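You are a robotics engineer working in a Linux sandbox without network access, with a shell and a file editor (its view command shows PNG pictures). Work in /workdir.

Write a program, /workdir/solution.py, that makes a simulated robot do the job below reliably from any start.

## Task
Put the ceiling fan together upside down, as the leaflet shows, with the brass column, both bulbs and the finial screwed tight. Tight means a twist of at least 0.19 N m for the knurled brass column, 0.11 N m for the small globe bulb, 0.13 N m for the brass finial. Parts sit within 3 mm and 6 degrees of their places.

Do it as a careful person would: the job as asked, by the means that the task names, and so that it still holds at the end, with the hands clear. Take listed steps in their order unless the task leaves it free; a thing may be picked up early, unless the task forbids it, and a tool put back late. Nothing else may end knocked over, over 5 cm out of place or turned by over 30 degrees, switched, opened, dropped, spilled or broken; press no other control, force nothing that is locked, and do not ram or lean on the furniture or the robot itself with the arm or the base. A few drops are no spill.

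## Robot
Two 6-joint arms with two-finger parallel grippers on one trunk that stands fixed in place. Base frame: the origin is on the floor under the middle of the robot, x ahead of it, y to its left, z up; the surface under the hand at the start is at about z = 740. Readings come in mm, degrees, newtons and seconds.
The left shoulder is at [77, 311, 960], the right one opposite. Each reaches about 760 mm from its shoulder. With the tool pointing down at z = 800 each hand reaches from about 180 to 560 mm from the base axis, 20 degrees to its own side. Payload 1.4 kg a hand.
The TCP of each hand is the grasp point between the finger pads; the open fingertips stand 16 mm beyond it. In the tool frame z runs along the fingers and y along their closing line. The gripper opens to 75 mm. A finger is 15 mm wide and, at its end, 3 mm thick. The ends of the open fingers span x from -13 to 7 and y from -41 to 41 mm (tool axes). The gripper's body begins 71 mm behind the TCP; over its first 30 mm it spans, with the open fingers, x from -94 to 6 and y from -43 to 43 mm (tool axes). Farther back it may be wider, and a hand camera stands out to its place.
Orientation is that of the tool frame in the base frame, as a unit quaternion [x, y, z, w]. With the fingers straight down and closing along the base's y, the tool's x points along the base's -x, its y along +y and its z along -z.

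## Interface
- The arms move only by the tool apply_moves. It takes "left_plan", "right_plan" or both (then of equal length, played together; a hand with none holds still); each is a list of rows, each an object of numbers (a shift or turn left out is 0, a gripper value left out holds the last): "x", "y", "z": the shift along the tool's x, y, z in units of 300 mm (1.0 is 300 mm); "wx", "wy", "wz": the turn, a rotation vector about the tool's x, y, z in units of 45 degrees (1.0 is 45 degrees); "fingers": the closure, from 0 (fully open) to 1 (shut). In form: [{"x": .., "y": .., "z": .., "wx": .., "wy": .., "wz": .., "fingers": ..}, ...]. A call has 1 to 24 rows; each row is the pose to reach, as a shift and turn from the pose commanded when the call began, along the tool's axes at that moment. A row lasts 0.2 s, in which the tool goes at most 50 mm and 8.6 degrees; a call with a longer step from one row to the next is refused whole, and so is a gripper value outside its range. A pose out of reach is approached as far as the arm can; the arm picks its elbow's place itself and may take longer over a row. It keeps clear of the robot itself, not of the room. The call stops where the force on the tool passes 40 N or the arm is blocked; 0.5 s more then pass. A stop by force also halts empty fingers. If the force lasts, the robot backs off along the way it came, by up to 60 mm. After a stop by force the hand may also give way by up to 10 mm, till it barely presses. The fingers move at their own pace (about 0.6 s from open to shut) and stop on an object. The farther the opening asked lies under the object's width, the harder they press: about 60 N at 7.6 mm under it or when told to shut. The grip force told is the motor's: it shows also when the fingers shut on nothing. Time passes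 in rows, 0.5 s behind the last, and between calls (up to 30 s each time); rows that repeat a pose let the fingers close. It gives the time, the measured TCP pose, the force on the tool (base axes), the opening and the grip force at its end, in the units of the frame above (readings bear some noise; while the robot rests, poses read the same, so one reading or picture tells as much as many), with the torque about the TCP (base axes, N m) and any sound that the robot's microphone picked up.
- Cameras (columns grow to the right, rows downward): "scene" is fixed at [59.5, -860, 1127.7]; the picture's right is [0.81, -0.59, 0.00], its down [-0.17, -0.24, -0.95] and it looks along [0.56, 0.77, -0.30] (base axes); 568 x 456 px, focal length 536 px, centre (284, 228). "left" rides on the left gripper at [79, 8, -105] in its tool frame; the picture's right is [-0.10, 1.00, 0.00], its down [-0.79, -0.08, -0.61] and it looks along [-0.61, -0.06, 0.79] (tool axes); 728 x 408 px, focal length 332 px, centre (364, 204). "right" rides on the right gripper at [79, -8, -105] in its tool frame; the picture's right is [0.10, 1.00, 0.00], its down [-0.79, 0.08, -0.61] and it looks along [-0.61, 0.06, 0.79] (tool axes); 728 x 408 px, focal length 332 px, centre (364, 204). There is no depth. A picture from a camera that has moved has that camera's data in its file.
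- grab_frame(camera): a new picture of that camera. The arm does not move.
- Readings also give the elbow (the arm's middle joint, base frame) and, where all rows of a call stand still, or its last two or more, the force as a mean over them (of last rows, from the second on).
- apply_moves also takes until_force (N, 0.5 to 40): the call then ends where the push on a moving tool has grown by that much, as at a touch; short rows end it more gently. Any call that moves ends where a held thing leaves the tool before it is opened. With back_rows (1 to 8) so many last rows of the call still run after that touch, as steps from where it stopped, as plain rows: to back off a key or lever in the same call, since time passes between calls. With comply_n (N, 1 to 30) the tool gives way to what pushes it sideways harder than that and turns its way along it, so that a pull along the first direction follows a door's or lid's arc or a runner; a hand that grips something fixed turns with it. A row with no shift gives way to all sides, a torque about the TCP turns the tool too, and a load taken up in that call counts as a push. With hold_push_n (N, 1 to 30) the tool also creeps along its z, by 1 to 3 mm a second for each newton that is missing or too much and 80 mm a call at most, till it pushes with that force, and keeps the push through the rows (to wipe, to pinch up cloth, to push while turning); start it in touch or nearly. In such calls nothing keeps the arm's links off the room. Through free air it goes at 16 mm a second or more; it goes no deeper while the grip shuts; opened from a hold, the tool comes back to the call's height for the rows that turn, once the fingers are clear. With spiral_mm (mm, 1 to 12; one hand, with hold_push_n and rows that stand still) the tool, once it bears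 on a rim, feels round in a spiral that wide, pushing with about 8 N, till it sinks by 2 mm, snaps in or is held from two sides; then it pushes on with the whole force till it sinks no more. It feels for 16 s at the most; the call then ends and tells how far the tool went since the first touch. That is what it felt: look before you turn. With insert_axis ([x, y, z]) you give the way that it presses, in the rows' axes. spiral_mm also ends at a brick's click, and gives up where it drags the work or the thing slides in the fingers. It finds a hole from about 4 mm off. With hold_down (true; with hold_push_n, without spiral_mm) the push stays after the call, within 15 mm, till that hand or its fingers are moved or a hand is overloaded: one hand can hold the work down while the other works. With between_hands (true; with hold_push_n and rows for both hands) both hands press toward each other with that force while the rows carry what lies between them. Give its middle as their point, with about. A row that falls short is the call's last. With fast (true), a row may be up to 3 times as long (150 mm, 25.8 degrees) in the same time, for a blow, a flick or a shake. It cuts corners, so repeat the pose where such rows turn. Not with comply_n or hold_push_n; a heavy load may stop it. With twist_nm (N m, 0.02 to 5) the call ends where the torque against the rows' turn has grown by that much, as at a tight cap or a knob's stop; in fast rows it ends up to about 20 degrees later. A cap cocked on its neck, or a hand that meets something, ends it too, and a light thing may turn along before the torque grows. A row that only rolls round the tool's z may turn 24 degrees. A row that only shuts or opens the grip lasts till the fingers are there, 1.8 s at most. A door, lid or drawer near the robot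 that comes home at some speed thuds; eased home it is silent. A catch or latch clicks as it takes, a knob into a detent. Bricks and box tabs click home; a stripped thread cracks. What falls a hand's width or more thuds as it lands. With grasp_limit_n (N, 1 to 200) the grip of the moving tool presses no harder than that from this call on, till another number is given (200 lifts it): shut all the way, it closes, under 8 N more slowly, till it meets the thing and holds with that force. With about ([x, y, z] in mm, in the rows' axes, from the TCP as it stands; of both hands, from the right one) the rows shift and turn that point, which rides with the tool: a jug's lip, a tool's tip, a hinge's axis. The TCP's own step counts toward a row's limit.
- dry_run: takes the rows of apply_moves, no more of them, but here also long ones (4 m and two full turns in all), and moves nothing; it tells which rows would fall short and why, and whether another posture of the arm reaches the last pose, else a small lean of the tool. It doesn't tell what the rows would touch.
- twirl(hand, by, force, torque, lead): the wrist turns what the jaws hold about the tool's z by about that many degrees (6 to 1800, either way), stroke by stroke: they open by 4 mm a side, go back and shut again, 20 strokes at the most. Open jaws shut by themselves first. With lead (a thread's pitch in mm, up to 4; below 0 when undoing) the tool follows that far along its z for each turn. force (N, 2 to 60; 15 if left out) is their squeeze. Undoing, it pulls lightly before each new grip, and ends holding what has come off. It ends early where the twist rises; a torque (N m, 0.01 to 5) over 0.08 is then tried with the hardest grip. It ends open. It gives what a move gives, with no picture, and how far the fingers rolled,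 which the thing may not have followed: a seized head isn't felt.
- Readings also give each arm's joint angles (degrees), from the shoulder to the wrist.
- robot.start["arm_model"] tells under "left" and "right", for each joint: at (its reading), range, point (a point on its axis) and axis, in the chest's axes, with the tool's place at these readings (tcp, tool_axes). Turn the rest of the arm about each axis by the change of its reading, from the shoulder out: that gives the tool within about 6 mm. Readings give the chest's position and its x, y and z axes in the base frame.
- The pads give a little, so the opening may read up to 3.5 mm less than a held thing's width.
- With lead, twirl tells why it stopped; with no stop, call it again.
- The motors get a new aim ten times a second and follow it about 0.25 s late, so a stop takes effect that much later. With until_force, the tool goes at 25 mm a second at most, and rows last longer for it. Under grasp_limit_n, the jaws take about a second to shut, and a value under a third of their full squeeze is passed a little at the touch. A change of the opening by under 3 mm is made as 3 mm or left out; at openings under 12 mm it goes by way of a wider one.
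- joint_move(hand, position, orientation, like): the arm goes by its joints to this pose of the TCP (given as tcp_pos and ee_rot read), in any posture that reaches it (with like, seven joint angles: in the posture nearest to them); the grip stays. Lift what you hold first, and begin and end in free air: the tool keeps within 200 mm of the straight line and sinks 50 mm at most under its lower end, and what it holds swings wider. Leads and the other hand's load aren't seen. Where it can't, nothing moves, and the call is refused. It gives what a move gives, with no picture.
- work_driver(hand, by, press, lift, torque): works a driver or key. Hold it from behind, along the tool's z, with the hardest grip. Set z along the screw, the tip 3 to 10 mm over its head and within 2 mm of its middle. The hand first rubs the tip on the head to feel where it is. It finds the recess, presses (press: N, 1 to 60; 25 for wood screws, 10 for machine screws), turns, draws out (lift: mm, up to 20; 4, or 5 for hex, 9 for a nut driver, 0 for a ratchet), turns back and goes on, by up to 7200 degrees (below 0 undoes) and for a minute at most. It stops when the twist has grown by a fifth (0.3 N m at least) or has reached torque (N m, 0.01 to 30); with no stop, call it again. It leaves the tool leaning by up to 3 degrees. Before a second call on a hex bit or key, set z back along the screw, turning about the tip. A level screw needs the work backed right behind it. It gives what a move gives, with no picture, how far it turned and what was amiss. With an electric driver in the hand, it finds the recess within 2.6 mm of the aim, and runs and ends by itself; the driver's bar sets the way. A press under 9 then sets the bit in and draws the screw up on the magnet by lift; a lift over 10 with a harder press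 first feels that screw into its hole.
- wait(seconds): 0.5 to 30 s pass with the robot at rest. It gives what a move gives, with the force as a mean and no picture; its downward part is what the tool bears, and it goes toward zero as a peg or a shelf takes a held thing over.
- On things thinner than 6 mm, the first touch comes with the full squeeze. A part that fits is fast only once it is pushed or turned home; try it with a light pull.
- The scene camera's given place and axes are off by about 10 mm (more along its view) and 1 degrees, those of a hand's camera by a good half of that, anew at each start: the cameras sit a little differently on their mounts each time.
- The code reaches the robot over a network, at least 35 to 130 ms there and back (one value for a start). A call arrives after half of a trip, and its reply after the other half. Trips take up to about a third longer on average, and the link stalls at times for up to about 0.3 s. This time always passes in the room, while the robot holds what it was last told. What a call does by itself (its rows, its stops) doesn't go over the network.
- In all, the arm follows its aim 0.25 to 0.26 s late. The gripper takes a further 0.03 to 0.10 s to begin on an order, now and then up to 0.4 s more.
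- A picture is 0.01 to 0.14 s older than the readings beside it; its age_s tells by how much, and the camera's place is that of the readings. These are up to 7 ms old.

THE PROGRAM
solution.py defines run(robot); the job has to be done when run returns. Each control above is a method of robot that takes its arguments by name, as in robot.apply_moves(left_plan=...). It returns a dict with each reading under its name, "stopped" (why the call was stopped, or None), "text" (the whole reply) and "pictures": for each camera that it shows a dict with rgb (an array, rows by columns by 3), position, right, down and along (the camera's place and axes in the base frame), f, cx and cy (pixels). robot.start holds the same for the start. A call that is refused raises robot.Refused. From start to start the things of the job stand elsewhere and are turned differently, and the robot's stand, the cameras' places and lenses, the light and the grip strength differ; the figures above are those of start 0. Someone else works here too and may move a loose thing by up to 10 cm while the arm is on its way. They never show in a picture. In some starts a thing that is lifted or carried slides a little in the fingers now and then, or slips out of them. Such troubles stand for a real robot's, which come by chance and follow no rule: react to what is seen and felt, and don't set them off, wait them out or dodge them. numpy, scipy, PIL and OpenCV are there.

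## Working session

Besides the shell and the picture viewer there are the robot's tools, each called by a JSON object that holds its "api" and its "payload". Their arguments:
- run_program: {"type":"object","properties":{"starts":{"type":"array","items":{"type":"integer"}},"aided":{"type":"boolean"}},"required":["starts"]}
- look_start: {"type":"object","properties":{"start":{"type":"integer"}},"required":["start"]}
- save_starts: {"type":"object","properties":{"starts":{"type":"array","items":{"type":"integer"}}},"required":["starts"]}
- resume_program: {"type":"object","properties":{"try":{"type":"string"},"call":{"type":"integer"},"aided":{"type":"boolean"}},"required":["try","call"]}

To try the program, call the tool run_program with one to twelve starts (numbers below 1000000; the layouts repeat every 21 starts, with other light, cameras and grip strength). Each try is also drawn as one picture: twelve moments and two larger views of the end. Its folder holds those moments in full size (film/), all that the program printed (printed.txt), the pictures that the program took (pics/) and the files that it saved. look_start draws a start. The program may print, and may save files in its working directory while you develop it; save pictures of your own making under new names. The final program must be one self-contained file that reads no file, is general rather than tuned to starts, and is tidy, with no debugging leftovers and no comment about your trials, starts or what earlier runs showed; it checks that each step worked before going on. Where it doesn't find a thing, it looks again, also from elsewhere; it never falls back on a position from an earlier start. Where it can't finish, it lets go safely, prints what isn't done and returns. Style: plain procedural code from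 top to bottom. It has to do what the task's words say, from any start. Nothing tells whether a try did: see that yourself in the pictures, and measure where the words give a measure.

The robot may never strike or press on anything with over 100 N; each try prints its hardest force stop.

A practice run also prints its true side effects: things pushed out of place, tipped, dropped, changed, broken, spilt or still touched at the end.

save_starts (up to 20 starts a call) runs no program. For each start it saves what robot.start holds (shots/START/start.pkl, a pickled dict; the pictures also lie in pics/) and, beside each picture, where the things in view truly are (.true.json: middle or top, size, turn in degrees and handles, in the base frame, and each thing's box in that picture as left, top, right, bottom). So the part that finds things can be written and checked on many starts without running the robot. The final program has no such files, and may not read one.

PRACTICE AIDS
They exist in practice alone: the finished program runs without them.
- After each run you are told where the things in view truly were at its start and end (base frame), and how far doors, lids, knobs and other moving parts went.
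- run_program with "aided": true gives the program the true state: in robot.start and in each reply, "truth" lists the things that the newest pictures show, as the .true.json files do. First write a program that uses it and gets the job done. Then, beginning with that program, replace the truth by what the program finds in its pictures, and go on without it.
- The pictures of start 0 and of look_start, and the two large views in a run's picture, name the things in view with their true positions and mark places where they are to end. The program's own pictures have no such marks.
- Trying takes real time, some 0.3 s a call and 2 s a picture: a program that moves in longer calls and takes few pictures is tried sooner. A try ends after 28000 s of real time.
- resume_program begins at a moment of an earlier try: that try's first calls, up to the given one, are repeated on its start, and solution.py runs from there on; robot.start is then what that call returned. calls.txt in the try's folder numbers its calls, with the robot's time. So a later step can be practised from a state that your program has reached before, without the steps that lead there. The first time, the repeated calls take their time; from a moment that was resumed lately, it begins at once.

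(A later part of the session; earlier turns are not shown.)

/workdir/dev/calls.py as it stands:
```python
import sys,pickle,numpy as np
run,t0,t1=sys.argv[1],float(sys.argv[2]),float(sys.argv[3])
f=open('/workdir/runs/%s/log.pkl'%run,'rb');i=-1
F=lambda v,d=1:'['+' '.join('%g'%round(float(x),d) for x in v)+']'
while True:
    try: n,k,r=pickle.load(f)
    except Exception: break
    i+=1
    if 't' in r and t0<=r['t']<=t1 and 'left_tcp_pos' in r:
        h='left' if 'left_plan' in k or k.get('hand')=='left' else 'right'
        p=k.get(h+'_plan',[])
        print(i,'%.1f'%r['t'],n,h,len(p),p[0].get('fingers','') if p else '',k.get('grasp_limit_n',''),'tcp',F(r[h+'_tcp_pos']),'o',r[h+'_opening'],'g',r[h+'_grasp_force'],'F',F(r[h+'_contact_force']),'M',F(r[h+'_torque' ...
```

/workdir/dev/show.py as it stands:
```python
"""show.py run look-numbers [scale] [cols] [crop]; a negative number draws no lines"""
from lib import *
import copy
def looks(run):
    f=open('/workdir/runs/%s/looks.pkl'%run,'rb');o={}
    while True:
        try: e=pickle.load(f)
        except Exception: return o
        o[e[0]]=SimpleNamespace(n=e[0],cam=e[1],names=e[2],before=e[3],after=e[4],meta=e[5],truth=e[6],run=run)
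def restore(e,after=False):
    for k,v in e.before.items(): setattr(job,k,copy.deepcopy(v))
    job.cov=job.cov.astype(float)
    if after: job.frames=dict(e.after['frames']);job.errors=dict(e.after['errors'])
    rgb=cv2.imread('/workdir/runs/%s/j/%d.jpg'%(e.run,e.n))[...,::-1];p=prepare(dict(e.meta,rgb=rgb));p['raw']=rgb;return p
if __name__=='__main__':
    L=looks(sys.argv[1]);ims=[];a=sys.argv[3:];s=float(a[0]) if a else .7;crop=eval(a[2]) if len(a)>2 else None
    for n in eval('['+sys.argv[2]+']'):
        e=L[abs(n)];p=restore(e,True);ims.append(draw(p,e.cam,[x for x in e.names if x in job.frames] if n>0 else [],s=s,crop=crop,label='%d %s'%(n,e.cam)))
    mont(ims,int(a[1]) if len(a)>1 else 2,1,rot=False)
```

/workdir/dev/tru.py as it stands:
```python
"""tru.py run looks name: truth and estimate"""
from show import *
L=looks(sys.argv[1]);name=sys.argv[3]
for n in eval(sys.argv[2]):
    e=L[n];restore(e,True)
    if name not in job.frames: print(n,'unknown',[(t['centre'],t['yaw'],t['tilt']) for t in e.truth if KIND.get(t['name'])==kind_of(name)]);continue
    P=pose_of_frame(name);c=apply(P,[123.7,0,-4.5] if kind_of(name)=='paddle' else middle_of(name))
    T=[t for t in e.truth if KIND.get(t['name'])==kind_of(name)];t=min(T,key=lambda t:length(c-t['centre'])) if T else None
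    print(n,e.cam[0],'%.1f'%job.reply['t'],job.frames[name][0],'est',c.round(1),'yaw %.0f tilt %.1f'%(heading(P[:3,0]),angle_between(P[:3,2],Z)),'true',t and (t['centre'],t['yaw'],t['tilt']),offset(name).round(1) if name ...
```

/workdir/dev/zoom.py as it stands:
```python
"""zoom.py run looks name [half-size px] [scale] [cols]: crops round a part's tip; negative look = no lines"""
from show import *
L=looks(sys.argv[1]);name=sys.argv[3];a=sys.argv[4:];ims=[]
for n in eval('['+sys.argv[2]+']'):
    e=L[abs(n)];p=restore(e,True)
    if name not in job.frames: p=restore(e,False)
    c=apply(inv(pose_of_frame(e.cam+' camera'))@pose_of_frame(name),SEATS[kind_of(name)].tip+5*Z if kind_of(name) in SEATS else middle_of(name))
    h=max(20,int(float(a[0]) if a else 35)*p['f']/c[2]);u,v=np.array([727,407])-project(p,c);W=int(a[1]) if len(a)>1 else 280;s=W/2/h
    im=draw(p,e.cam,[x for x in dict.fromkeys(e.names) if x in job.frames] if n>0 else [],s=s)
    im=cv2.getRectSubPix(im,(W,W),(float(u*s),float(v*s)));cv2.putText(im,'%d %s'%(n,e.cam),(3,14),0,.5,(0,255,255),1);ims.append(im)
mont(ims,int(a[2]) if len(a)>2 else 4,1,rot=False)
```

View /workdir/v/m1.png

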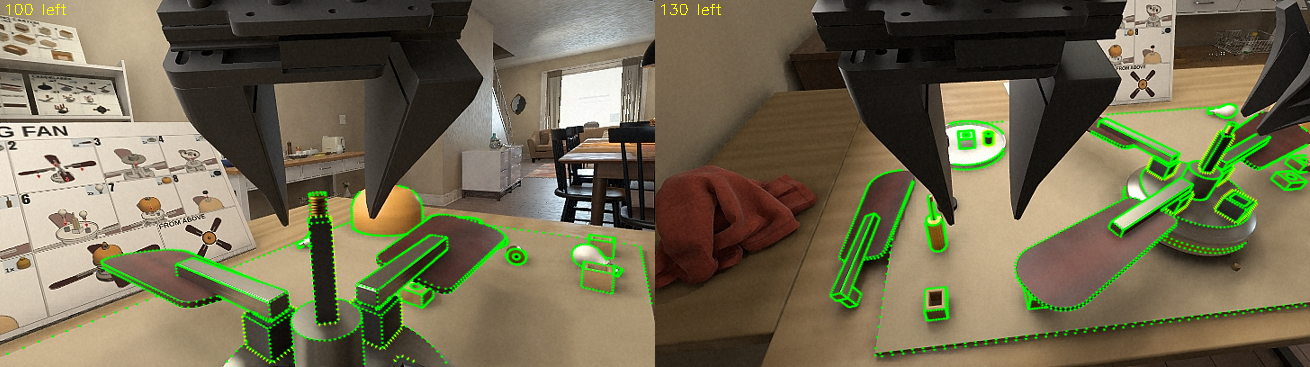

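View /workdir/v/m.png

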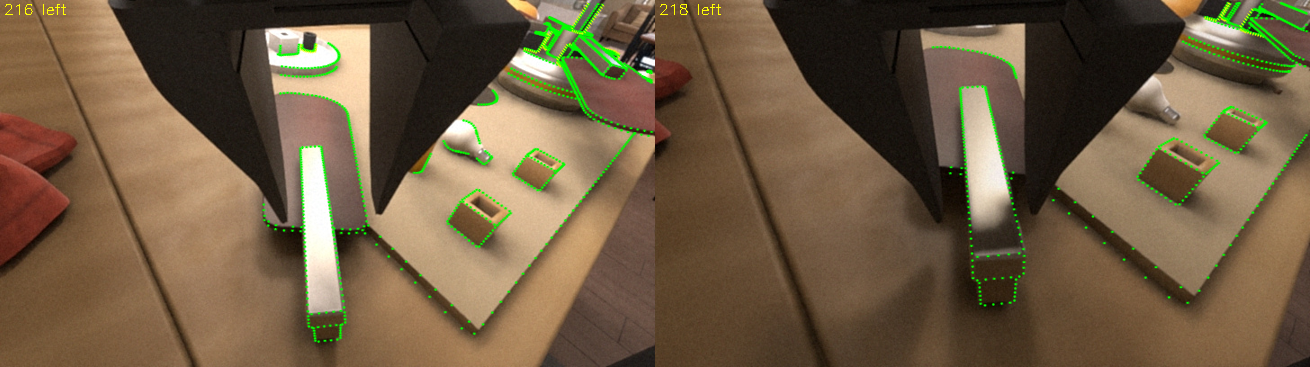

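```bash
cd /workdir && awk '$1+0>=70 && $1+0<=165' runs/017_start66/trace.txt | cut -c1-190; echo; awk '$1+0>=252 && $1+0<=345' runs/017_start66/trace.txt | cut -c1-190
```

```text
  78.6  #16 R motor 11/0.53; board 88/0.60; shade 102/0.79[-1.1 -1.6 -0.9]; P2 42/0.58; B1 53/0.63[-0.1 -0.3 -0.8]
  82.0  #17 R board 139/0.64; B1 53/0.59[1 -0.1 0.4]
  84.1  #18 R board 135/0.61; B1 51/0.52[-0.9 1.1 0.1]
  86.0  #19 R board 136/0.59; B1 51/0.51
  87.9  #20 R board 136/0.61; B1 51/0.38
  89.3  FAILED in close_on : the fingers did not get the bulb 1
  89.3 > clear_hands 
  94.1  #21 L motor 388/0.52; board 293/0.53; pan 137/0.65; cover 97/0.72; column 69/0.77[-0.5 0.5 1.2]; P3 162/0.68; P4 153/0.58; washer 35/0.83; B1 14/0.03
  98.5 #22 R motor 391/0.63[0 -1 -0.1]; board 316/0.61; shade 48/0.84; pan 126/0.72; cover 100/0.77; P1 149/0.67; P2 157/0.76; P3 24/0.63; washer 48/0.87; finial 16/0.50; B2 29/0.40
  98.5 = plan_move bulb 1 right -> [366 -435 755 -6 74 8]
  98.5 > take right bulb 1 [-4 0 39 0 116 0]
 105.5  #23 R board 192/0.61[2.5 0.1 -0.8]; shade 32/0.80[0.5 -0.7 0.6]; P2 32/0.82; finial 20/0.59; B1 50/0.66[10.5 -0.4 0.6]; B2 44/0.62
 105.5  FAILED in take : the bulb 1 lies otherwise than it seemed
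 105.5 > clear_hands 
 105.5  #24 L motor 388/0.53; board 290/0.54; shade 13/0.72; pan 137/0.63; cover 97/0.71; column 69/0.78; P3 162/0.67; P4 153/0.59; washer 35/0.84; B1 10/0.40
 111.1 #25 R motor 392/0.62[-0.5 -0.4 0.3]; board 318/0.61; shade 37/0.82; pan 128/0.70; cover 100/0.77; P1 154/0.68; P2 157/0.78; P3 26/0.66; washer 48/0.89; finial 13/0.55; B2 29/0.39
 111.1 = plan_move bulb 1 right -> [368 -416 755 13 73 -18]
 111.1 > take right bulb 1 [-3 -3 38 -58 72 -29]
 117.2  #26 R board 128/0.60[0.8 1.7 0.5]; shade 60/0.81; P1 51/0.78; P2 70/0.75; B1 50/0.61[-0.4 -0.7 -1.7]
 120.0  #27 R board 145/0.63; B1 50/0.50[0.9 0.8 0]
 122.4  #28 R board 148/0.61[1.2 0.3 1.1]; B1 50/0.50[0.9 -0.2 0]
 124.2  #29 R board 146/0.59; B1 51/0.47
 125.8  FAILED in close_on : the fingers did not get the bulb 1
 125.8 > clear_hands 
 129.2  #30 L motor 388/0.50; board 289/0.52; pan 137/0.63; cover 97/0.73; column 69/0.79; P3 162/0.67; P4 153/0.59; washer 35/0.82; B1 10/0.31
 133.7 #31 R motor 393/0.63[0.3 -0.7 -0.3]; board 322/0.62; shade 43/0.82; pan 126/0.70; cover 101/0.77; P1 155/0.68; P2 158/0.76; P3 23/0.61; washer 49/0.86; finial 17/0.51; B2 29/0.39
 133.7 = plan_move bulb 1 right -> [369 -416 755 13 73 -18]
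 133.7 > take right bulb 1 [-3 -3 38 -59 73 -28]
 140.2  #32 R board 128/0.62; shade 63/0.79[-0.9 -0.6 -0.1]; P1 51/0.82; P2 68/0.74; B1 51/0.57[-3.8 1.2 2.7]
 143.2  #33 R board 138/0.64; B1 51/0.48[-1.5 -0.6 0.1]
 145.2  #34 R board 130/0.64[0.5 -0.1 -0.6]; B1 50/0.52[0.3 -0.7 0.1]
 147.1  #35 R board 136/0.63; B1 51/0.48[-1 -0.3 0.3]
 148.7  = close_on F[1.1 0.1 0.1] M[0.03 0.05 -0.03] o31.6 g35 [20.6 32.2 4.6 58.4 -72.7 27.8] motor[543 -52 835] y18 t0 bulb[434 -298 761] y-174 t74 bulb[649 -218 761] y17 t74
 150.9 #36 R board 98/0.53[1.1 1.5 0.4]; B1 39/0.40
 150.9 > lay_down right bulb 1 [369 -416 755 13 73 -18]
 155.3  #37 R motor 79/0.69[2.6 -1.2 -0.5]; board 265/0.54; B1 40/0.41[0.6 -1.8 -0.1]
 162.9  #38 R motor 12/0.55[0.1 -1.3 0.3]; board 275/0.51; B1 58/0.45[-0.5 -3.6 -7.5]

 266.1  #65 R motor 68/0.63[-0.8 -0.4 1.2]; board 186/0.60; shade 84/0.74[1 0.1 0.9]; P1 86/0.72; P2 224/0.72; finial 23/0.34; B2 62/0.44[1.1 0.1 -0.8]
 269.5  #66 R motor 74/0.65[-0.4 -0.4 0.5]; board 118/0.58; P2 168/0.80; B2 61/0.29
 271.8  #67 R motor 64/0.67; board 74/0.73; P2 148/0.72; B2 60/0.39
 273.4  = close_on F[-0.6 0.3 0.6] M[0.03 0.02 0.04] o30.0 g36 [-5 -23.2 36.9 -140.8 -28.2 -27.7] motor[499 -5 835] y49 t0 bulb[434 -298 761] y-174 t74 bulb[394 -433 761] y106 t74
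 275.9 #68 R motor 83/0.66; board 162/0.53; P2 224/0.62; B2 48/0.40
 275.9 > lay_down right bulb 2 [436 -384 755 -53 60 70]
 279.0  SOUND heard: thud
 279.0  STOPPED stopped in row 9 (right hand): the held thing left the tool; the commanded pose is now the measured one
 279.8  FAILED in lay_down : the right arm was stopped: stopped in row 9 (right hand): the held thing left the tool; the commanded pose is now the measured one
 279.8 > clear_hands 
 279.8  = forget bulb 2
 280.8  #69 L motor 419/0.51; board 252/0.50; shade 28/0.83; pan 138/0.65; cover 98/0.69; column 69/0.79; P2 87/0.52; P3 163/0.67; P4 153/0.59; washer 34/0.87
 284.9 #70 R motor 387/0.62; board 280/0.60; shade 32/0.79; pan 119/0.67; cover 50/0.73; P1 179/0.67; P2 222/0.75; P3 24/0.66; washer 48/0.88; finial 12/0.54; B1 34/0.60; B2 17/0.54[4 -1.9 -
 284.9 = plan_move bulb 2 right -> [453 -362 754 27 71 -36]
 284.9 > take right bulb 2 [-4 0 38 -16 106 -17]
 292.8  #71 R board 110/0.51[0.8 0 0.7]; shade 27/0.82[-0.5 0.2 1.4]; P1 177/0.63; P2 14/0.71; B1 39/0.42; B2 51/0.73
 292.8  FAILED in take : the bulb 2 lies otherwise than it seemed
 292.8 > clear_hands 
 292.8  #72 L motor 419/0.50; board 252/0.49; shade 28/0.83; pan 139/0.64; cover 98/0.68; column 70/0.79; P2 87/0.53; P3 163/0.66; P4 154/0.60; washer 34/0.86
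 299.5 #73 R motor 393/0.61; board 264/0.59; shade 41/0.82; pan 104/0.69; cover 45/0.69; P1 155/0.70; P2 223/0.75; P3 19/0.63; washer 49/0.89; finial 12/0.54; B1 34/0.61; B2 22/0.46
 299.5 = plan_move bulb 2 right -> [456 -414 754 -31 69 41]
 299.5 > take right bulb 2 [-3 0 42 139 13 105]
 304.7  #74 R board 119/0.69[1.4 0.7 -2.3]; shade 26/0.82[-1.3 -1.4 0.1]; P1 130/0.69[-0.9 0.6 0.3]; P2 58/0.53[-0.1 -0.5 0.7]; finial 61/0.63; B2 60/0.61
 307.9  #75 R board 121/0.76[-0.4 -0.2 0.8]; P2 35/0.61; B2 62/0.53[0.8 0.1 0.2]
 310.0  #76 R board 125/0.75[0.1 -0.8 -0.1]; P2 13/0.86; B2 48/0.64[0.8 -0.3 0.2]
 311.8  #77 R board 124/0.75; P2 14/0.85; B2 48/0.64
 313.7  #78 R board 134/0.75; P2 18/0.85; B2 48/0.62
 315.4  = close_on F[-1.5 0.3 -0.2] M[0.04 -0.01 0] o30.4 g36 [-31.9 -6.1 21.5 -140.5 -12.9 -103.3] motor[499 -5 835] y49 t0 bulb[542 -391 761] y-117 t74 bulb[394 -433 761] y106 t74
 317.6 #79 R board 124/0.76; P2 52/0.53; B2 55/0.63
 317.6 > lay_down right bulb 2 [456 -414 754 -31 69 41]
 323.3  #80 R board 130/0.51[1.8 0 0.9]; B2 56/0.48
 330.8  #81 R board 122/0.45[1.2 0 0.6]; B2 61/0.49[-0.4 -1 -0.7]
 333.6 #82 R board 144/0.53; P1 207/0.64; B2 60/0.62
 333.6 CHECKPOINT fit_paddle 1 call 205 cpu 55 real 1514
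 333.6 > shove [481 0 749 0 0 141]
 333.6  = miss_of_motor [-7.4 1.3] 91.6 motor[499 -5 835] y49 t0
```

```bash
cd /workdir/dev && python tru.py 017_start66 "list(range(16,21))+list(range(23,24))+list(range(26,30))+list(range(32,40))" "bulb 1";  python tru.py 017_start66 "list(range(65,80))" "bulb 2"; python calls.py 017_start66 87 91;python calls.py 017_start66 124 127; python calls.py 017_start66 271 281; python zoom.py 017_start66 "17,20,29,35,66,67,68,78" "bulb 1" 60 330 4; cp ../v/m.png ../v/m1.png;  python zoom.py 017_start66 "66,67,68,78" "bulb 2" 60 330 4
```

```text
16 r 78.6 board est [ 629.3 -215.6  764. ] yaw -88 tilt 73.1 true ([642.0, -210.0, 761.0], 103.0, 74) 
17 r 82.0 board est [ 629.6 -215.2  763.9] yaw -87 tilt 73.7 true ([642.0, -210.0, 761.0], 103.0, 74) 
18 r 84.1 board est [ 629.8 -215.4  764.1] yaw -87 tilt 73.9 true ([646.0, -211.0, 761.0], 44.0, 74) 
19 r 86.0 board est [ 630.  -215.4  764.2] yaw -87 tilt 73.9 true ([647.0, -211.0, 761.0], 36.0, 74) 
20 r 87.9 board est [ 630.  -215.3  764.2] yaw -87 tilt 73.9 true ([647.0, -211.0, 761.0], 37.0, 74) 
23 r 105.5 board est [ 640.7 -217.2  764.2] yaw -77 tilt 73.9 true ([650.0, -212.0, 761.0], 20.0, 74) 
26 r 117.2 board est [ 638.9 -216.5  764.2] yaw -76 tilt 73.9 true ([650.0, -212.0, 761.0], 20.0, 74) 
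27 r 120.0 board est [ 639.4 -216.5  764.3] yaw -80 tilt 72.2 true ([653.0, -213.0, 761.0], 13.0, 74) 
28 r 122.4 board est [ 639.9 -216.4  764.3] yaw -80 tilt 72.1 true ([652.0, -214.0, 761.0], 14.0, 74) 
29 r 124.2 board est [ 640.2 -216.5  764.2] yaw -80 tilt 72.0 true ([652.0, -214.0, 761.0], 14.0, 74) 
32 r 140.2 board est [ 640.5 -221.5  764.4] yaw -74 tilt 69.9 true ([650.0, -217.0, 761.0], 16.0, 74) 
33 r 143.2 board est [ 640.3 -221.9  764.2] yaw -72 tilt 71.4 true ([649.0, -218.0, 761.0], 17.0, 74) 
34 r 145.2 board est [ 640.4 -222.1  764.1] yaw -71 tilt 72.2 true ([649.0, -218.0, 761.0], 17.0, 74) 
35 r 147.1 board est [ 640.4 -222.4  764. ] yaw -71 tilt 72.2 true ([649.0, -218.0, 761.0], 17.0, 74) 
36 r 150.9 right est [ 641.8 -222.7  805.9] yaw -71 tilt 72.2 true ([644.0, -215.0, 804.0], 37.0, 74) 
37 r 155.3 right est [ 400.9 -427.7  798.6] yaw -22 tilt 74.9 true ([398.0, -433.0, 797.0], 102.0, 77) 
38 r 162.9 board est [ 391.1 -432.6  765.3] yaw -1 tilt 72.3 true ([394.0, -433.0, 761.0], 106.0, 74) 
39 r 165.7 board est [ 393.5 -431.5  765.3] yaw 0 tilt 72.3 true ([394.0, -433.0, 761.0], 106.0, 74) 
65 r 266.1 board est [ 434.5 -289.2  764.8] yaw 134 tilt 72.8 true ([434.0, -298.0, 761.0], -174.0, 74) 
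66 r 269.5 board est [ 434.3 -289.3  764.8] yaw 134 tilt 72.8 true ([434.0, -298.0, 761.0], -174.0, 74) 
67 r 271.8 board est [ 434.1 -289.3  764.7] yaw 134 tilt 72.8 true ([434.0, -298.0, 761.0], -174.0, 74) 
68 r 275.9 right est [ 433.3 -289.6  802. ] yaw 135 tilt 72.5 true ([433.0, -298.0, 798.0], -173.0, 74) 
69 unknown [([542.0, -391.0, 761.0], -117.0, 74), ([394.0, -433.0, 761.0], 106.0, 74)]
70 r 284.9 board est [ 523.6 -384.2  763.9] yaw -125 tilt 73.7 true ([542.0, -391.0, 761.0], -117.0, 74) 
71 r 292.8 board est [ 523.1 -386.   763.8] yaw 166 tilt 74.2 true ([542.0, -391.0, 761.0], -117.0, 74) 
72 l 292.8 board est [ 523.1 -386.   763.9] yaw 166 tilt 74.2 true ([542.0, -391.0, 761.0], -117.0, 74) 
73 r 299.5 board est [ 523.1 -386.   763.9] yaw 166 tilt 73.9 true ([542.0, -391.0, 761.0], -117.0, 74) 
74 r 304.7 board est [ 523.  -386.3  763.8] yaw 164 tilt 72.5 true ([542.0, -391.0, 761.0], -117.0, 74) 
75 r 307.9 board est [ 523.  -386.1  763.8] yaw 164 tilt 72.3 true ([542.0, -391.0, 761.0], -117.0, 74) 
76 r 310.0 board est [ 523.  -386.   763.7] yaw 164 tilt 72.3 true ([542.0, -391.0, 761.0], -117.0, 74) 
77 r 311.8 board est [ 523.1 -386.   763.7] yaw 164 tilt 72.3 true ([542.0, -391.0, 761.0], -117.0, 74) 
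78 r 313.7 board est [ 523.  -385.9  763.8] yaw 164 tilt 72.4 true ([542.0, -391.0, 761.0], -117.0, 74) 
79 r 317.6 right est [ 526.9 -388.1  810.6] yaw 164 tilt 72.6 true ([545.0, -392.0, 808.0], -115.0, 75) 
49 87.9 apply_moves right 5   tcp [641.9 -215.8 783.9] o 46.0 g 0.4 F [-1 1.5 3.1] M [0.04 0.05 0] 
51 89.3 apply_moves right 1 1.0 40 tcp [642.4 -215.4 784.7] o 39.4 g 34.3 F [0.4 -0.4 3.4] M [0.1 0.03 0.01] 
52 90.1 apply_moves right 1 0.31999999999999995 200 tcp [642.3 -215.4 784.6] o 51.5 g 0.0 F [0 -1.2 0.2] M [-0.01 0.02 0.04] 
71 124.2 apply_moves right 5   tcp [651.2 -215 774.5] o 46.4 g 0.0 F [3.4 0.2 1.8] M [0.06 0.04 0.04] 
73 125.8 apply_moves right 1 1.0 40 tcp [651.3 -215.2 774.6] o 37.4 g 36.2 F [3.7 0.6 0.2] M [0.01 0.01 -0.02] 
74 126.7 apply_moves right 1 0.3466666666666667 200 tcp [651 -215 774.5] o 48.8 g 0.0 F [-0.6 -0.4 -0.2] M [-0.01 -0.03 -0.01] 
165 271.8 apply_moves right 7   tcp [436.4 -290.7 781.3] o 46.4 g 0.1 F [-1.6 0.5 0.8] M [-0.02 -0.02 0.02] 
167 273.4 apply_moves right 1 1.0 40 tcp [436.7 -290.7 781.7] o 30.0 g 35.7 F [-1.9 0 0.1] M [0.03 0.02 0.04] 
168 275.9 apply_moves right 9   tcp [436.1 -290.2 818.7] o 30.0 g 35.8 F [0.5 0.5 -0.3] M [-0.01 0.03 -0.02] 
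170 279.0 apply_moves right 20   tcp [384.2 -391.8 911.7] o 0.0 g 3.1 F [0.2 -0.3 -0.9] M [0.04 -0.01 0] stopped in row 9 (right hand): the held thing left the tool; the commanded pose is now the measured one
171 279.8 joint_move right 0   tcp [383.1 -392.3 911] o 0.0 g 2.8 F [0.1 0.4 0] M [0.03 -0.04 0] 
172 280.8 apply_moves right 1 0.84 200 tcp [383.1 -392 911] o 12.1 g 0.1 F [-0.1 0.2 1.2] M [-0.03 0.03 0.03] 
```

View /workdir/v/m1.png

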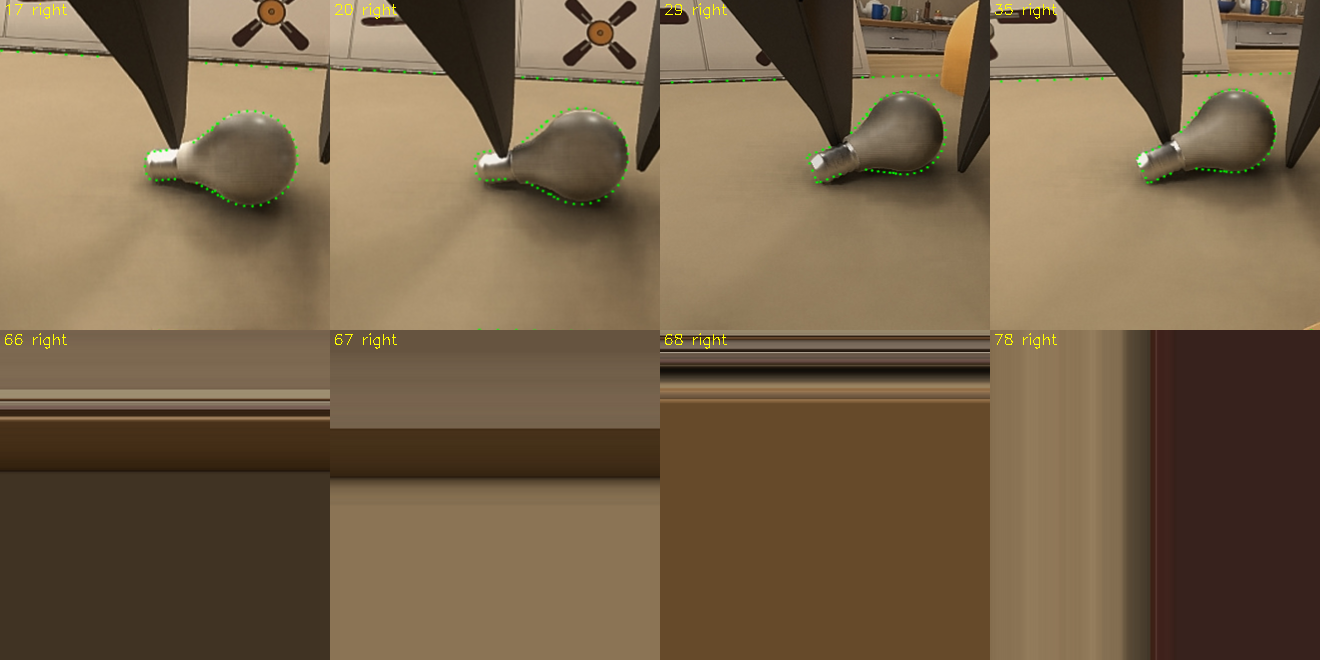

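View /workdir/v/m.png

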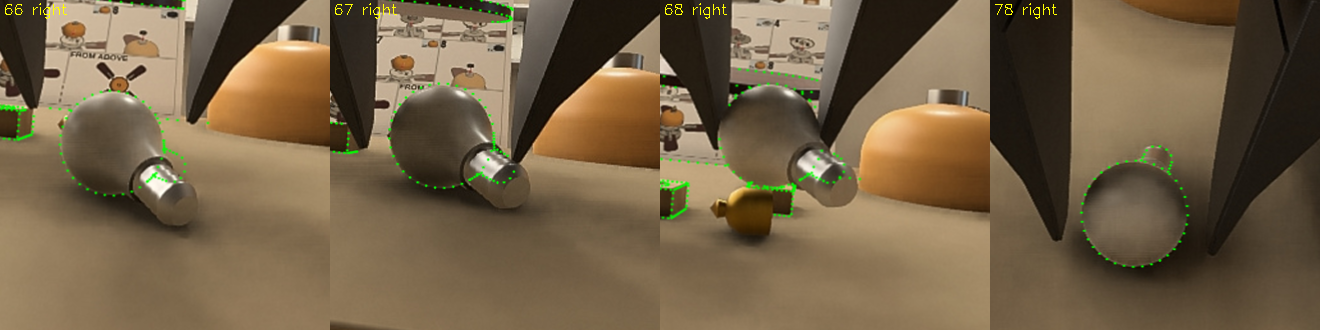

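```bash
cd /workdir && awk '$1+0>=108 && $1+0<=160' runs/017_start74/trace.txt | cut -c1-190; echo; awk '$1+0>=195 && $1+0<=240' runs/017_start74/trace.txt | cut -c1-190;python dev/calls.py 017_start74 118 131; python dev/calls.py 017_start74 208 216
```

```text
 115.9  #25 R motor 96/0.62[1.2 -0.6 -0.3]; board 81/0.62; cover 26/0.90; column 25/0.56[-0.6 -0.5 -0.3]; P3 116/0.70[0.2 0.8 -0.5]; washer 77/0.84
 118.3  #26 R motor 37/0.72; board 48/0.67; washer 78/0.84
 120.4  #27 R motor 16/0.95; board 29/0.63; washer 79/0.71
 122.2  #28 R motor 22/0.84; board 30/0.63; washer 80/0.79
 124.1  = close_on F[-0.2 -0.3 0.1] M[-0.02 -0.03 0.01] o32.6 g27 [0.5 0 21.1 169.1 -61.2 0.4] motor[565 -50 835] y-90 t0 washer[439 -60 753] y-167 t0
 126.3 #29 R motor 72/0.60; board 65/0.61; washer 63/0.73
 126.3 > lay_down right washer [392 -435 750 0 0 -157]
 128.4  STOPPED stopped in row 5 (right hand): the held thing left the tool; the commanded pose is now the measured one
 129.2  FAILED in lay_down : the right arm was stopped: stopped in row 5 (right hand): the held thing left the tool; the commanded pose is now the measured one
 129.2 > clear_hands 
 129.2  = forget washer
 130.2  #30 L motor 343/0.62[-0.1 -1.5 -0.1]; board 257/0.57; shade 24/0.86; pan 153/0.69; cover 115/0.77; column 70/0.82; P3 160/0.68; P4 156/0.57; washer 40/0.84[-2 1.3 1.4]
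 136.1 #31 R motor 330/0.58[-1.3 -0.5 0.8]; board 302/0.56; shade 16/0.70; pan 151/0.65; cover 97/0.76; P1 187/0.63; P2 147/0.75; P3 42/0.69; washer 38/0.84; finial 24/0.52; B1 30/0.70[1.9 0
 136.1 = plan_move washer right -> [393 -435 750 0 0 8]
 136.1 > take right washer [-3 0 19 0 165 0]
 142.4  #32 R motor 130/0.67[0.6 1.1 0]; board 164/0.69; shade 45/0.83[-0.3 -0.8 -0.3]; pan 207/0.67[-0.4 0.7 0.5]; cover 143/0.81; P2 34/0.75; P3 58/0.72; washer 77/0.88; B2 33/0.81
 144.9  #33 R motor 32/0.77; board 172/0.66; washer 80/0.87
 147.0  #34 R motor 20/0.77; board 168/0.66; washer 79/0.83
 148.9  = close_on F[-1.1 -0.6 0.1] M[0 -0.02 -0.02] o33.0 g25 [2.2 0 19.5 0 -164.7 0] motor[565 -50 835] y-90 t0 washer[437 -69 753] y177 t0
 151.2 #35 R motor 63/0.70; board 173/0.67; washer 62/0.57
 151.2 > lay_down right washer [393 -435 750 0 0 8]
 155.6  #36 R motor 153/0.66[-0.2 -0.9 0.5]; board 239/0.57; washer 62/0.75

 195.3  #44 R motor 358/0.63[0.3 1.1 1.4]; board 160/0.58; shade 56/0.69; P1 164/0.71; P2 191/0.54; B1 32/0.61; B2 52/0.47
 195.3  = miss_of_motor [-3.3 4.4] 0.7 motor[489 -1 835] y-129 t0
 195.3 > put_in paddle 2
 195.3  = best_fitting_grasp 0.37 right [399 -377 789 -1 -165 2]
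 195.3  > take right paddle 2 [24 0 14 0 -168 0]
 204.1   #45 R board 156/0.69[-0.2 -1.7 0.7]; P1 199/0.60[0.2 -1 0]; P2 117/0.71[-0.1 0.1 -1.5]; washer 74/0.78; finial 45/0.66; B1 55/0.59; B2 54/0.58
 206.7   #46 R board 148/0.69[0.3 -1.3 0.3]; P2 101/0.64
 208.8   #47 R board 135/0.69; P2 89/0.61[0.2 -0.2 0.9]
 210.7   #48 R board 131/0.67; P2 88/0.58
 212.1   = close_on F[-1.3 -0.1 -0.1] M[0.01 0 -0.03] o17.4 g60 [20.3 0 20.7 0.2 167.7 -0.7] motor[489 -1 835] y-129 t0 paddle[507 400 764] y0 t3 paddle[507 275 764] y0 t3 paddle[507 -375 76
 214.0   STOPPED stopped in row 8 (right hand): the held thing left the tool; the commanded pose is now the measured one
 214.8   FAILED in take : the right arm was stopped: stopped in row 8 (right hand): the held thing left the tool; the commanded pose is now the measured one
 214.8 > clear_hands 
 214.8  = forget paddle 2
 215.8  #49 L motor 452/0.58; board 271/0.56; shade 24/0.85; pan 153/0.69; cover 110/0.74; column 70/0.82; P3 158/0.69; P4 155/0.58
 219.1 #50 R motor 425/0.59[-0.6 -0.2 0.5]; board 307/0.54; shade 17/0.74; pan 146/0.61; cover 41/0.73; P1 187/0.65; P2 139/0.56[-3.2 5.4 2.2]; P3 43/0.73; washer 43/0.80; finial 24/0.48; B1
 219.1 > shove [478 0 749 0 0 -39]
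 219.1  = miss_of_motor [-2.8 4.2] 0.7 motor[489 -1 835] y-129 t0
 219.1 > put_in paddle 2
 219.1  = best_fitting_grasp 0.35 right [405 -379 790 0 -167 11]
 219.1  > take right paddle 2 [24 0 14 0 -172 0]
 224.2   #51 R board 163/0.66[0.5 -2.2 0.1]; P1 199/0.54; P2 166/0.79[1.2 -1.7 -3.4]; washer 75/0.79; finial 48/0.71; B1 54/0.61; B2 55/0.61
 226.7   #52 R board 152/0.62[-1 0.2 1]; P2 107/0.61[-0.9 0.3 0.6]
 228.8   #53 R board 140/0.58; P2 92/0.47[-0.5 0.6 -0.8]
 230.7   #54 R board 146/0.61; P2 93/0.50
 232.0   = close_on F[0.9 0.2 2.7] M[-0.06 -0.13 -0.13] o17.4 g60 [23 0.1 18.3 -0.2 172.3 -0.2] motor[489 -1 835] y-129 t0 paddle[507 400 764] y0 t3 paddle[507 275 764] y0 t3 paddle[505 -377
 234.2  #55 R board 143/0.69[0.2 -1.1 0.2]; P2 62/0.55[-0.4 2.7 0.5]
 239.5  #56 R motor 132/0.65; board 45/0.78; P2 55/0.64[1.7 -1.2 -12.3]
68 118.3 apply_moves right 7   tcp [436.6 -59.8 788.9] o 51.5 g 0.1 F [-0.4 0.6 0.5] M [0.02 -0.02 0] 
70 120.4 apply_moves right 6   tcp [434.7 -61.1 769.1] o 51.5 g 0.1 F [-1.5 -0.5 -0.3] M [-0.04 0 0.01] 
72 122.2 apply_moves right 5   tcp [436.8 -59.7 771.6] o 51.5 g 0.2 F [-0.9 -0.6 0.6] M [-0.02 -0.02 0] 
74 124.1 apply_moves right 1 1.0 30 tcp [437 -59.6 771.8] o 32.6 g 27.3 F [0.7 0.1 -0.1] M [-0.02 -0.03 0.01] 
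75 126.3 apply_moves right 8   tcp [436.3 -59.4 809.4] o 32.6 g 27.0 F [1.3 1.2 0] M [0.01 0.01 0] 
77 128.4 apply_moves right 24   tcp [453.9 -116.5 834.4] o 13.4 g 0.1 F [1.7 1.6 0.7] M [0.01 0.03 0.01] stopped in row 5 (right hand): the held thing left the tool; the commanded pose is now the measured one
78 129.2 joint_move right 0   tcp [453.2 -116.3 833.6] o 0.0 g 45.3 F [0.3 0.4 -0.4] M [0.04 0 0.01] 
79 130.2 apply_moves right 1 0.84 200 tcp [453.2 -116.4 833.6] o 12.0 g 0.1 F [-0.2 0 0.6] M [0.02 -0.01 -0.02] 
127 208.8 apply_moves right 6   tcp [407.9 -375.1 793.7] o 37.0 g 0.1 F [-1 -0.2 -0.6] M [0.01 0.03 0.01] 
129 210.7 apply_moves right 5   tcp [407.3 -375.3 791.5] o 37.0 g 0.0 F [-0.6 -0.1 -0.1] M [-0.05 0.01 0] 
131 212.1 apply_moves right 1 1.0 200 tcp [407.5 -374.8 791.5] o 17.4 g 60.2 F [-2.2 0.7 -0.4] M [0.01 0 -0.03] 
132 214.0 apply_moves right 8   tcp [409.1 -375.5 835.6] o 0.0 g 46.2 F [-0.6 -0.6 -1] M [0 -0.04 0] stopped in row 8 (right hand): the held thing left the tool; the commanded pose is now the measured one
133 214.8 joint_move right 0   tcp [409.1 -375.5 835] o 0.0 g 46.1 F [1.1 -0.1 0.5] M [0.01 0.02 0] 
134 215.8 apply_moves right 1 0.84 200 tcp [409.1 -375.5 835.1] o 12.0 g 0.1 F [0.4 -0.9 -1] M [0.01 -0.02 0.01] 
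```

```bash
cd /workdir && awk '$1+0>=455 && $1+0<=650' runs/017_start75/trace.txt | grep -v -E "settle" | cut -c1-170; cd dev; python tru.py 017_start75 "range(108,150)" finial | awk 'NR%2==1'
```

```text
 456.0  #116 L board 72/0.48; column 8/0.60; shade 56/0.85; washer 49/0.52
 456.0  #117 R board 29/0.64; column 10/0.63; shade 66/0.68; washer 50/0.77
 456.0  = make_sure [0.1 0.1 -0.9 0.3 -0.3 0] washer[515 1 995] y148 t0
 456.0  = let_go [0.1 0.1 -0.9 0.3 -0.3 0] F[0.9 0.2 0.6] M[0.02 0.03 0.02] o45.6 g0 motor[515 1 835] y-89 t0 washer[515 1 995] y148 t0
 456.0 CHECKPOINT fit_finial call 265 cpu 48 real 2786
 456.0 > put_in finial
 456.0  = best_fitting_grasp 0.00 None 
 456.0  = plan_move finial right -> [330 -391 763 15 89 -15]
 456.0  > take right finial [-6 -1 4 -2 48 5]
 466.1   #118 R motor 196/0.58[0.8 -0.6 -0.1]; board 126/0.56; pan 19/0.89; cover 44/0.30; P3 113/0.58; P4 74/0.58[0 1.1 -0.4]; finial 62/0.79[0.3 -0.2 -1.1]; B1 42/0.55[
 468.5   #119 R motor 116/0.60[0.8 -0.5 0]; board 175/0.58; finial 62/0.82
 470.7   #120 R motor 85/0.68[0 -0.8 0]; board 163/0.61; finial 62/0.80
 472.6   = close_on F[-0.3 -0.5 0] M[0.02 0.03 0] o23.1 g34 [7.9 0 2.2 2.2 -47.9 -4.8] motor[515 1 835] y-89 t0 finial[492 -115 761] y-27 t90
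 474.8  #121 R motor 142/0.63[0.5 0.6 0.2]; board 146/0.55; cover 27/0.31; finial 52/0.84
 474.8  > lay_down right finial [330 -391 763 15 89 -15]
 479.5   #122 R board 259/0.46[-0.6 -2.3 -0.6]; finial 52/0.83
 488.0   #123 R board 191/0.45[-0.9 -2.8 -0.1]; finial 62/0.84[-1 0.5 1.7]
 491.3  #124 R board 306/0.47; P1 150/0.52[-1.4 1.7 -0.6]; P2 151/0.56; finial 62/0.80; B1 31/0.45; B2 14/0.56
 491.3  = best_fitting_grasp 0.00 None 
 491.3  FAILED in put_in : no hand can bring the finial to its seat
 491.3 > clear_hands 
 494.1  #125 L motor 208/0.48[0.8 -2.9 0.4]; board 138/0.57; shade 94/0.50[0.2 -0.9 -0.6]; pan 77/0.73; cover 36/0.84; column 8/0.55; P3 202/0.68; P4 170/0.66; washer 37/
 498.5 #126 R motor 201/0.48[0.7 -2.6 -0.9]; board 189/0.58; shade 54/0.62; pan 75/0.61; cover 37/0.44; column 8/0.67; P1 193/0.65; P2 197/0.62; washer 34/0.42; finial 39
 498.5 > put_in finial
 498.5  = best_fitting_grasp 0.00 None 
 498.5  = plan_move finial right -> [329 -390 763 15 89 -15]
 498.5  > take right finial [-8 0 8 1 74 -1]
 504.4   #127 R board 323/0.59[-1.3 -1.4 1.6]; P1 184/0.59; P2 190/0.75; finial 62/0.71; B1 44/0.47; B2 41/0.46
 506.9   #128 R board 292/0.55[-0.3 -0.9 0.2]; finial 67/0.68
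 509.4   #129 R board 263/0.48[-0.3 -0.8 0.4]; finial 68/0.65
 511.2   = close_on F[-0.2 0.2 0.2] M[0.03 0 -0.03] o22.5 g36 [10.5 0 7.1 -1 -74 1.4] motor[515 1 835] y-89 t0 finial[360 -393 761] y-107 t90
 513.4  #130 R board 307/0.61; finial 58/0.73
 513.4  > lay_down right finial [329 -390 763 15 89 -15]
 515.4   #131 R board 286/0.57[0.4 -1.5 -1.1]; finial 58/0.74
 523.6   #132 R board 255/0.46[-0.4 -1.8 0.4]; finial 68/0.64[0.8 0.5 0.5]
 526.3  #133 R board 310/0.58; P1 180/0.56; P2 184/0.75; finial 63/0.70[-0.2 -0.4 -0.6]; B1 37/0.53; B2 29/0.52
 526.3  = best_fitting_grasp 0.00 None 
 526.3  FAILED in put_in : no hand can bring the finial to its seat
 526.3 > clear_hands 
 526.3  #134 L motor 193/0.50; board 142/0.58; shade 95/0.46; pan 78/0.74; cover 36/0.86; column 8/0.60; P3 202/0.68; P4 172/0.66; washer 39/0.57
 530.1 #135 R motor 191/0.50[1.1 -1.5 -1]; board 189/0.58; shade 55/0.62; pan 75/0.63; cover 37/0.43; column 8/0.65; P1 192/0.66; P2 197/0.62; washer 36/0.42; finial 39/0
 530.1 > put_in finial
 530.1  = best_fitting_grasp 0.00 None 
 530.1  = plan_move finial right -> [329 -390 763 15 89 -15]
 530.1  > take right finial [-8 0 8 1 74 -2]
 534.6   #136 R board 331/0.59[-0.9 -1 1]; P1 181/0.57; P2 180/0.77; finial 62/0.68; B1 46/0.47; B2 47/0.47
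 537.0   #137 R board 298/0.54[-0.7 -0.5 1.1]; finial 67/0.67
 539.3   #138 R board 261/0.49; finial 68/0.70
 540.9   = close_on F[-0.5 0.4 0.3] M[0.01 -0.02 -0.03] o22.8 g35 [10.3 0.1 7.1 -0.8 -74.3 1.7] motor[515 1 835] y-89 t0 finial[357 -390 761] y-109 t90
 543.1  #139 R board 309/0.60; finial 57/0.75
 543.1  > lay_down right finial [329 -390 763 15 89 -15]
 545.3   #140 R board 286/0.58[0.1 -0.8 -0.5]; finial 57/0.75
 552.9   #141 R board 257/0.47[-0.1 -1.8 -0.2]; finial 68/0.65[-0.5 0.6 0.7]
 555.7  #142 R board 314/0.58; P1 180/0.58; P2 184/0.76; finial 62/0.69[-0.6 -0.4 -0.5]; B1 46/0.50; B2 30/0.51
 555.7  = best_fitting_grasp 0.00 None 
 555.7  FAILED in put_in : no hand can bring the finial to its seat
 555.7 > clear_hands 
 555.7  #143 L motor 193/0.51; board 141/0.56; shade 96/0.54; pan 78/0.76; cover 36/0.86; column 8/0.58; P3 202/0.68; P4 172/0.65; washer 39/0.54
 559.5 #144 R motor 191/0.51[1.5 -1.6 -1.4]; board 189/0.59; shade 52/0.65; pan 73/0.61; cover 37/0.47; column 8/0.56; P1 192/0.66; P2 197/0.63; washer 33/0.47; finial 39
 559.5 > put_in finial
 559.5  = best_fitting_grasp 0.00 None 
 559.5  = plan_move finial right -> [329 -390 763 15 89 -15]
 559.5  > take right finial [-8 0 8 1 74 -2]
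 563.7   #145 R board 325/0.60[-0.6 -0.6 0.8]; P1 180/0.59; P2 187/0.76; finial 62/0.68; B1 46/0.48; B2 40/0.48
 566.3   #146 R board 294/0.54[-0.7 -0.3 1.2]; finial 67/0.66
 568.4   #147 R board 259/0.50[-0.1 -1.2 -0.2]; finial 68/0.66
 570.3   = close_on F[0 0 0] M[0.01 0 -0.02] o22.8 g35 [10 0 6.6 -1 -74.2 1.5] motor[515 1 835] y-89 t0 finial[357 -392 761] y-108 t90
 572.5  #148 R board 304/0.60; finial 58/0.74
 572.5  > lay_down right finial [329 -390 763 15 89 -15]
 574.6   #149 R board 284/0.56; finial 58/0.76
 582.8   #150 R board 251/0.46[-0.8 -1.3 1.3]; finial 68/0.64
 585.7  #151 R board 310/0.57; P1 180/0.57; P2 184/0.76; finial 63/0.66; B1 39/0.50; B2 29/0.54
 585.7  = best_fitting_grasp 0.00 None 
 585.7  FAILED in put_in : no hand can bring the finial to its seat
 585.7 > clear_hands 
 585.7  #152 L motor 193/0.52; board 141/0.55; shade 96/0.48; pan 78/0.74; cover 36/0.88; column 8/0.62; P3 202/0.69; P4 172/0.65; washer 39/0.56
 589.7 #153 R motor 188/0.49[1.4 -0.8 -1.1]; board 187/0.58; shade 54/0.60; pan 75/0.60; cover 37/0.42; column 8/0.58; P1 191/0.67; P2 198/0.63; washer 35/0.41; finial 39
 589.7 > put_in finial
 589.7  = best_fitting_grasp 0.00 None 
 589.7  = plan_move finial right -> [328 -390 764 15 89 -15]
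 589.7  > take right finial [-8 0 8 1 74 -2]
 594.0   #154 R board 328/0.59[-0.7 -0.1 1.1]; P1 181/0.61; P2 186/0.76; finial 68/0.67[-3.9 0.6 1]; B1 46/0.45; B2 43/0.49
 594.0   FAILED in take : the finial lies otherwise than it seemed
 594.0 > clear_hands 
 594.0  #155 L motor 193/0.52; board 140/0.56; shade 59/0.74; pan 78/0.73; cover 36/0.87; column 8/0.63; P3 202/0.68; P4 172/0.65; washer 39/0.54
 598.7 #156 R motor 188/0.49[2.1 -1 -1.7]; board 193/0.58; shade 51/0.65; pan 72/0.62; cover 37/0.43; P1 193/0.65; P2 197/0.61; washer 32/0.43; finial 29/0.46; B1 23/0.44
 598.7 > put_in finial
 598.7  = best_fitting_grasp 0.00 None 
 598.7  = plan_move finial right -> [338 -7 764 100 43 -100]
 598.7  > take right finial [-9 0 12 123 14 124]
 607.3   #157 R board 103/0.48[1.4 0.1 -0.5]; P1 171/0.57[0.1 1.2 0.7]; P2 76/0.63[0 0.5 0.8]; finial 43/0.72
 609.8   #158 R board 81/0.45[1.9 -0.2 0.2]; finial 46/0.72
 612.1   #159 R board 80/0.41[1.1 0.5 -1.7]; finial 45/0.69
 614.0   = close_on F[0 0 -0.1] M[0.05 -0.03 0.01] o23.1 g35 [-12.1 -1.9 9.8 -122.8 -14.4 -123.9] motor[515 1 835] y-89 t0 finial[338 -363 761] y-55 t90
 616.2  #160 R board 88/0.53; finial 25/0.73[0.7 -0.7 -0.6]
 616.2  > lay_down right finial [338 -7 764 100 43 -100]
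 627.8   #161 R motor 172/0.44[0.4 2.2 -0.4]; board 30/0.97; finial 25/0.74
 635.9   #162 R motor 51/0.52[0.6 0.9 0.3]; board 24/0.97; finial 45/0.71
 640.1  #163 R motor 136/0.54[0 2.2 0]; board 150/0.70; pan 38/0.78; cover 21/0.78; P3 26/0.52; P4 8/0.35; finial 34/0.69; B1 31/0.54[0.4 -0.6 -0.3]
 640.1  = best_fitting_grasp 0.23 left [328 -15 773 -160 -73 -25]
 640.1  > take left finial [-9 0 13 0 106 0]
108 r 443.2 board est [ 475.9 -124.4  761.5] yaw 151 tilt 90.0 true ([492.0, -115.0, 761.0], -27.0, 90) 
110 r 448.4 board est [ 475.9 -124.4  761.5] yaw 151 tilt 90.0 true ([492.0, -115.0, 761.0], -27.0, 90) 
112 r 451.4 board est [ 475.9 -124.4  761.5] yaw 151 tilt 90.0 true ([492.0, -115.0, 761.0], -27.0, 90) 
114 l 453.1 board est [ 475.9 -124.4  761.5] yaw 151 tilt 90.0 true ([492.0, -115.0, 761.0], -27.0, 90) 
116 l 456.0 board est [ 475.9 -124.4  761.5] yaw 151 tilt 90.0 true ([492.0, -115.0, 761.0], -27.0, 90) 
118 r 466.1 board est [ 475.5 -124.9  761.5] yaw -36 tilt 90.7 true ([492.0, -115.0, 761.0], -27.0, 90) [ -33.8 -129.2 -239.   -30.    92.6   67.2]
120 r 470.7 board est [ 475.5 -124.8  761.5] yaw -38 tilt 90.9 true ([492.0, -115.0, 761.0], -27.0, 90) [ -33.8 -129.1 -239.   -28.4   93.5   68.3]
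122 r 479.5 right est [ 339.  -393.2  796.3] yaw 127 tilt 90.2 true ([360.0, -390.0, 794.0], -120.0, 87) [-174.5 -386.8 -204.3    4.9   90.   -24.6]
124 r 491.3 board est [ 338.4 -394.9  763.2] yaw 112 tilt 91.4 true ([360.0, -393.0, 761.0], -107.0, 90) [-174.4 -388.4 -237.2  -54.1   84.9  -74. ]
126 r 498.5 board est [ 338.8 -394.8  763.3] yaw 102 tilt 91.0 true ([360.0, -393.0, 761.0], -107.0, 90) [-173.9 -388.7 -237.1  -44.2   87.5  -66.5]
128 r 506.9 board est [ 338.6 -394.9  763.4] yaw 104 tilt 91.0 true ([360.0, -393.0, 761.0], -107.0, 90) [-174.  -388.7 -237.   -45.3   86.9  -66.2]
130 r 513.4 right est [ 336.9 -393.9  802.5] yaw 118 tilt 91.5 true ([358.0, -391.0, 799.0], -103.0, 91) [-175.7 -387.7 -197.8  -59.4   82.8  -77.2]
132 r 523.6 board est [ 336.4 -392.3  763.3] yaw 162 tilt 90.3 true ([357.0, -390.0, 761.0], -109.0, 90) [-176.1 -385.8 -237.2   10.1   89.2  -18.3]
134 l 526.3 board est [ 335.5 -392.   763.3] yaw 95 tilt 90.7 true ([357.0, -390.0, 761.0], -109.0, 90) [-177.  -385.8 -237.1  -37.5   88.9  -61.6]
136 r 534.6 board est [ 335.1 -392.3  763.3] yaw 96 tilt 90.8 true ([357.0, -390.0, 761.0], -109.0, 90) [-177.3 -386.  -237.1  -38.5   88.8  -62.6]
138 r 539.3 board est [ 335.1 -392.5  763.4] yaw 94 tilt 90.7 true ([357.0, -390.0, 761.0], -109.0, 90) [-177.3 -386.2 -237.1  -36.2   89.2  -60.9]
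140 r 545.3 right est [ 337.  -394.3  798.2] yaw 123 tilt 90.2 true ([358.0, -392.0, 795.0], -110.0, 90) [-175.3 -387.9 -202.3    7.2   89.5  -21.9]
142 r 555.7 board est [ 335.8 -394.4  763.4] yaw 98 tilt 90.9 true ([357.0, -392.0, 761.0], -108.0, 90) [-176.6 -388.  -237.   -40.1   88.5  -63.9]
144 r 559.5 board est [ 335.8 -394.2  763.5] yaw 95 tilt 90.8 true ([357.0, -392.0, 761.0], -108.0, 90) [-176.3 -388.2 -237.   -37.6   89.   -62.2]
146 r 566.3 board est [ 335.7 -394.3  763.5] yaw 99 tilt 90.9 true ([357.0, -392.0, 761.0], -108.0, 90) [-176.3 -388.3 -236.9  -41.4   88.2  -64.7]
148 r 572.5 right est [ 334.7 -392.6  802.8] yaw 118 tilt 91.8 true ([356.0, -390.0, 799.0], -103.0, 91) [-177.4 -386.7 -197.4  -63.    82.4  -81.3]
```

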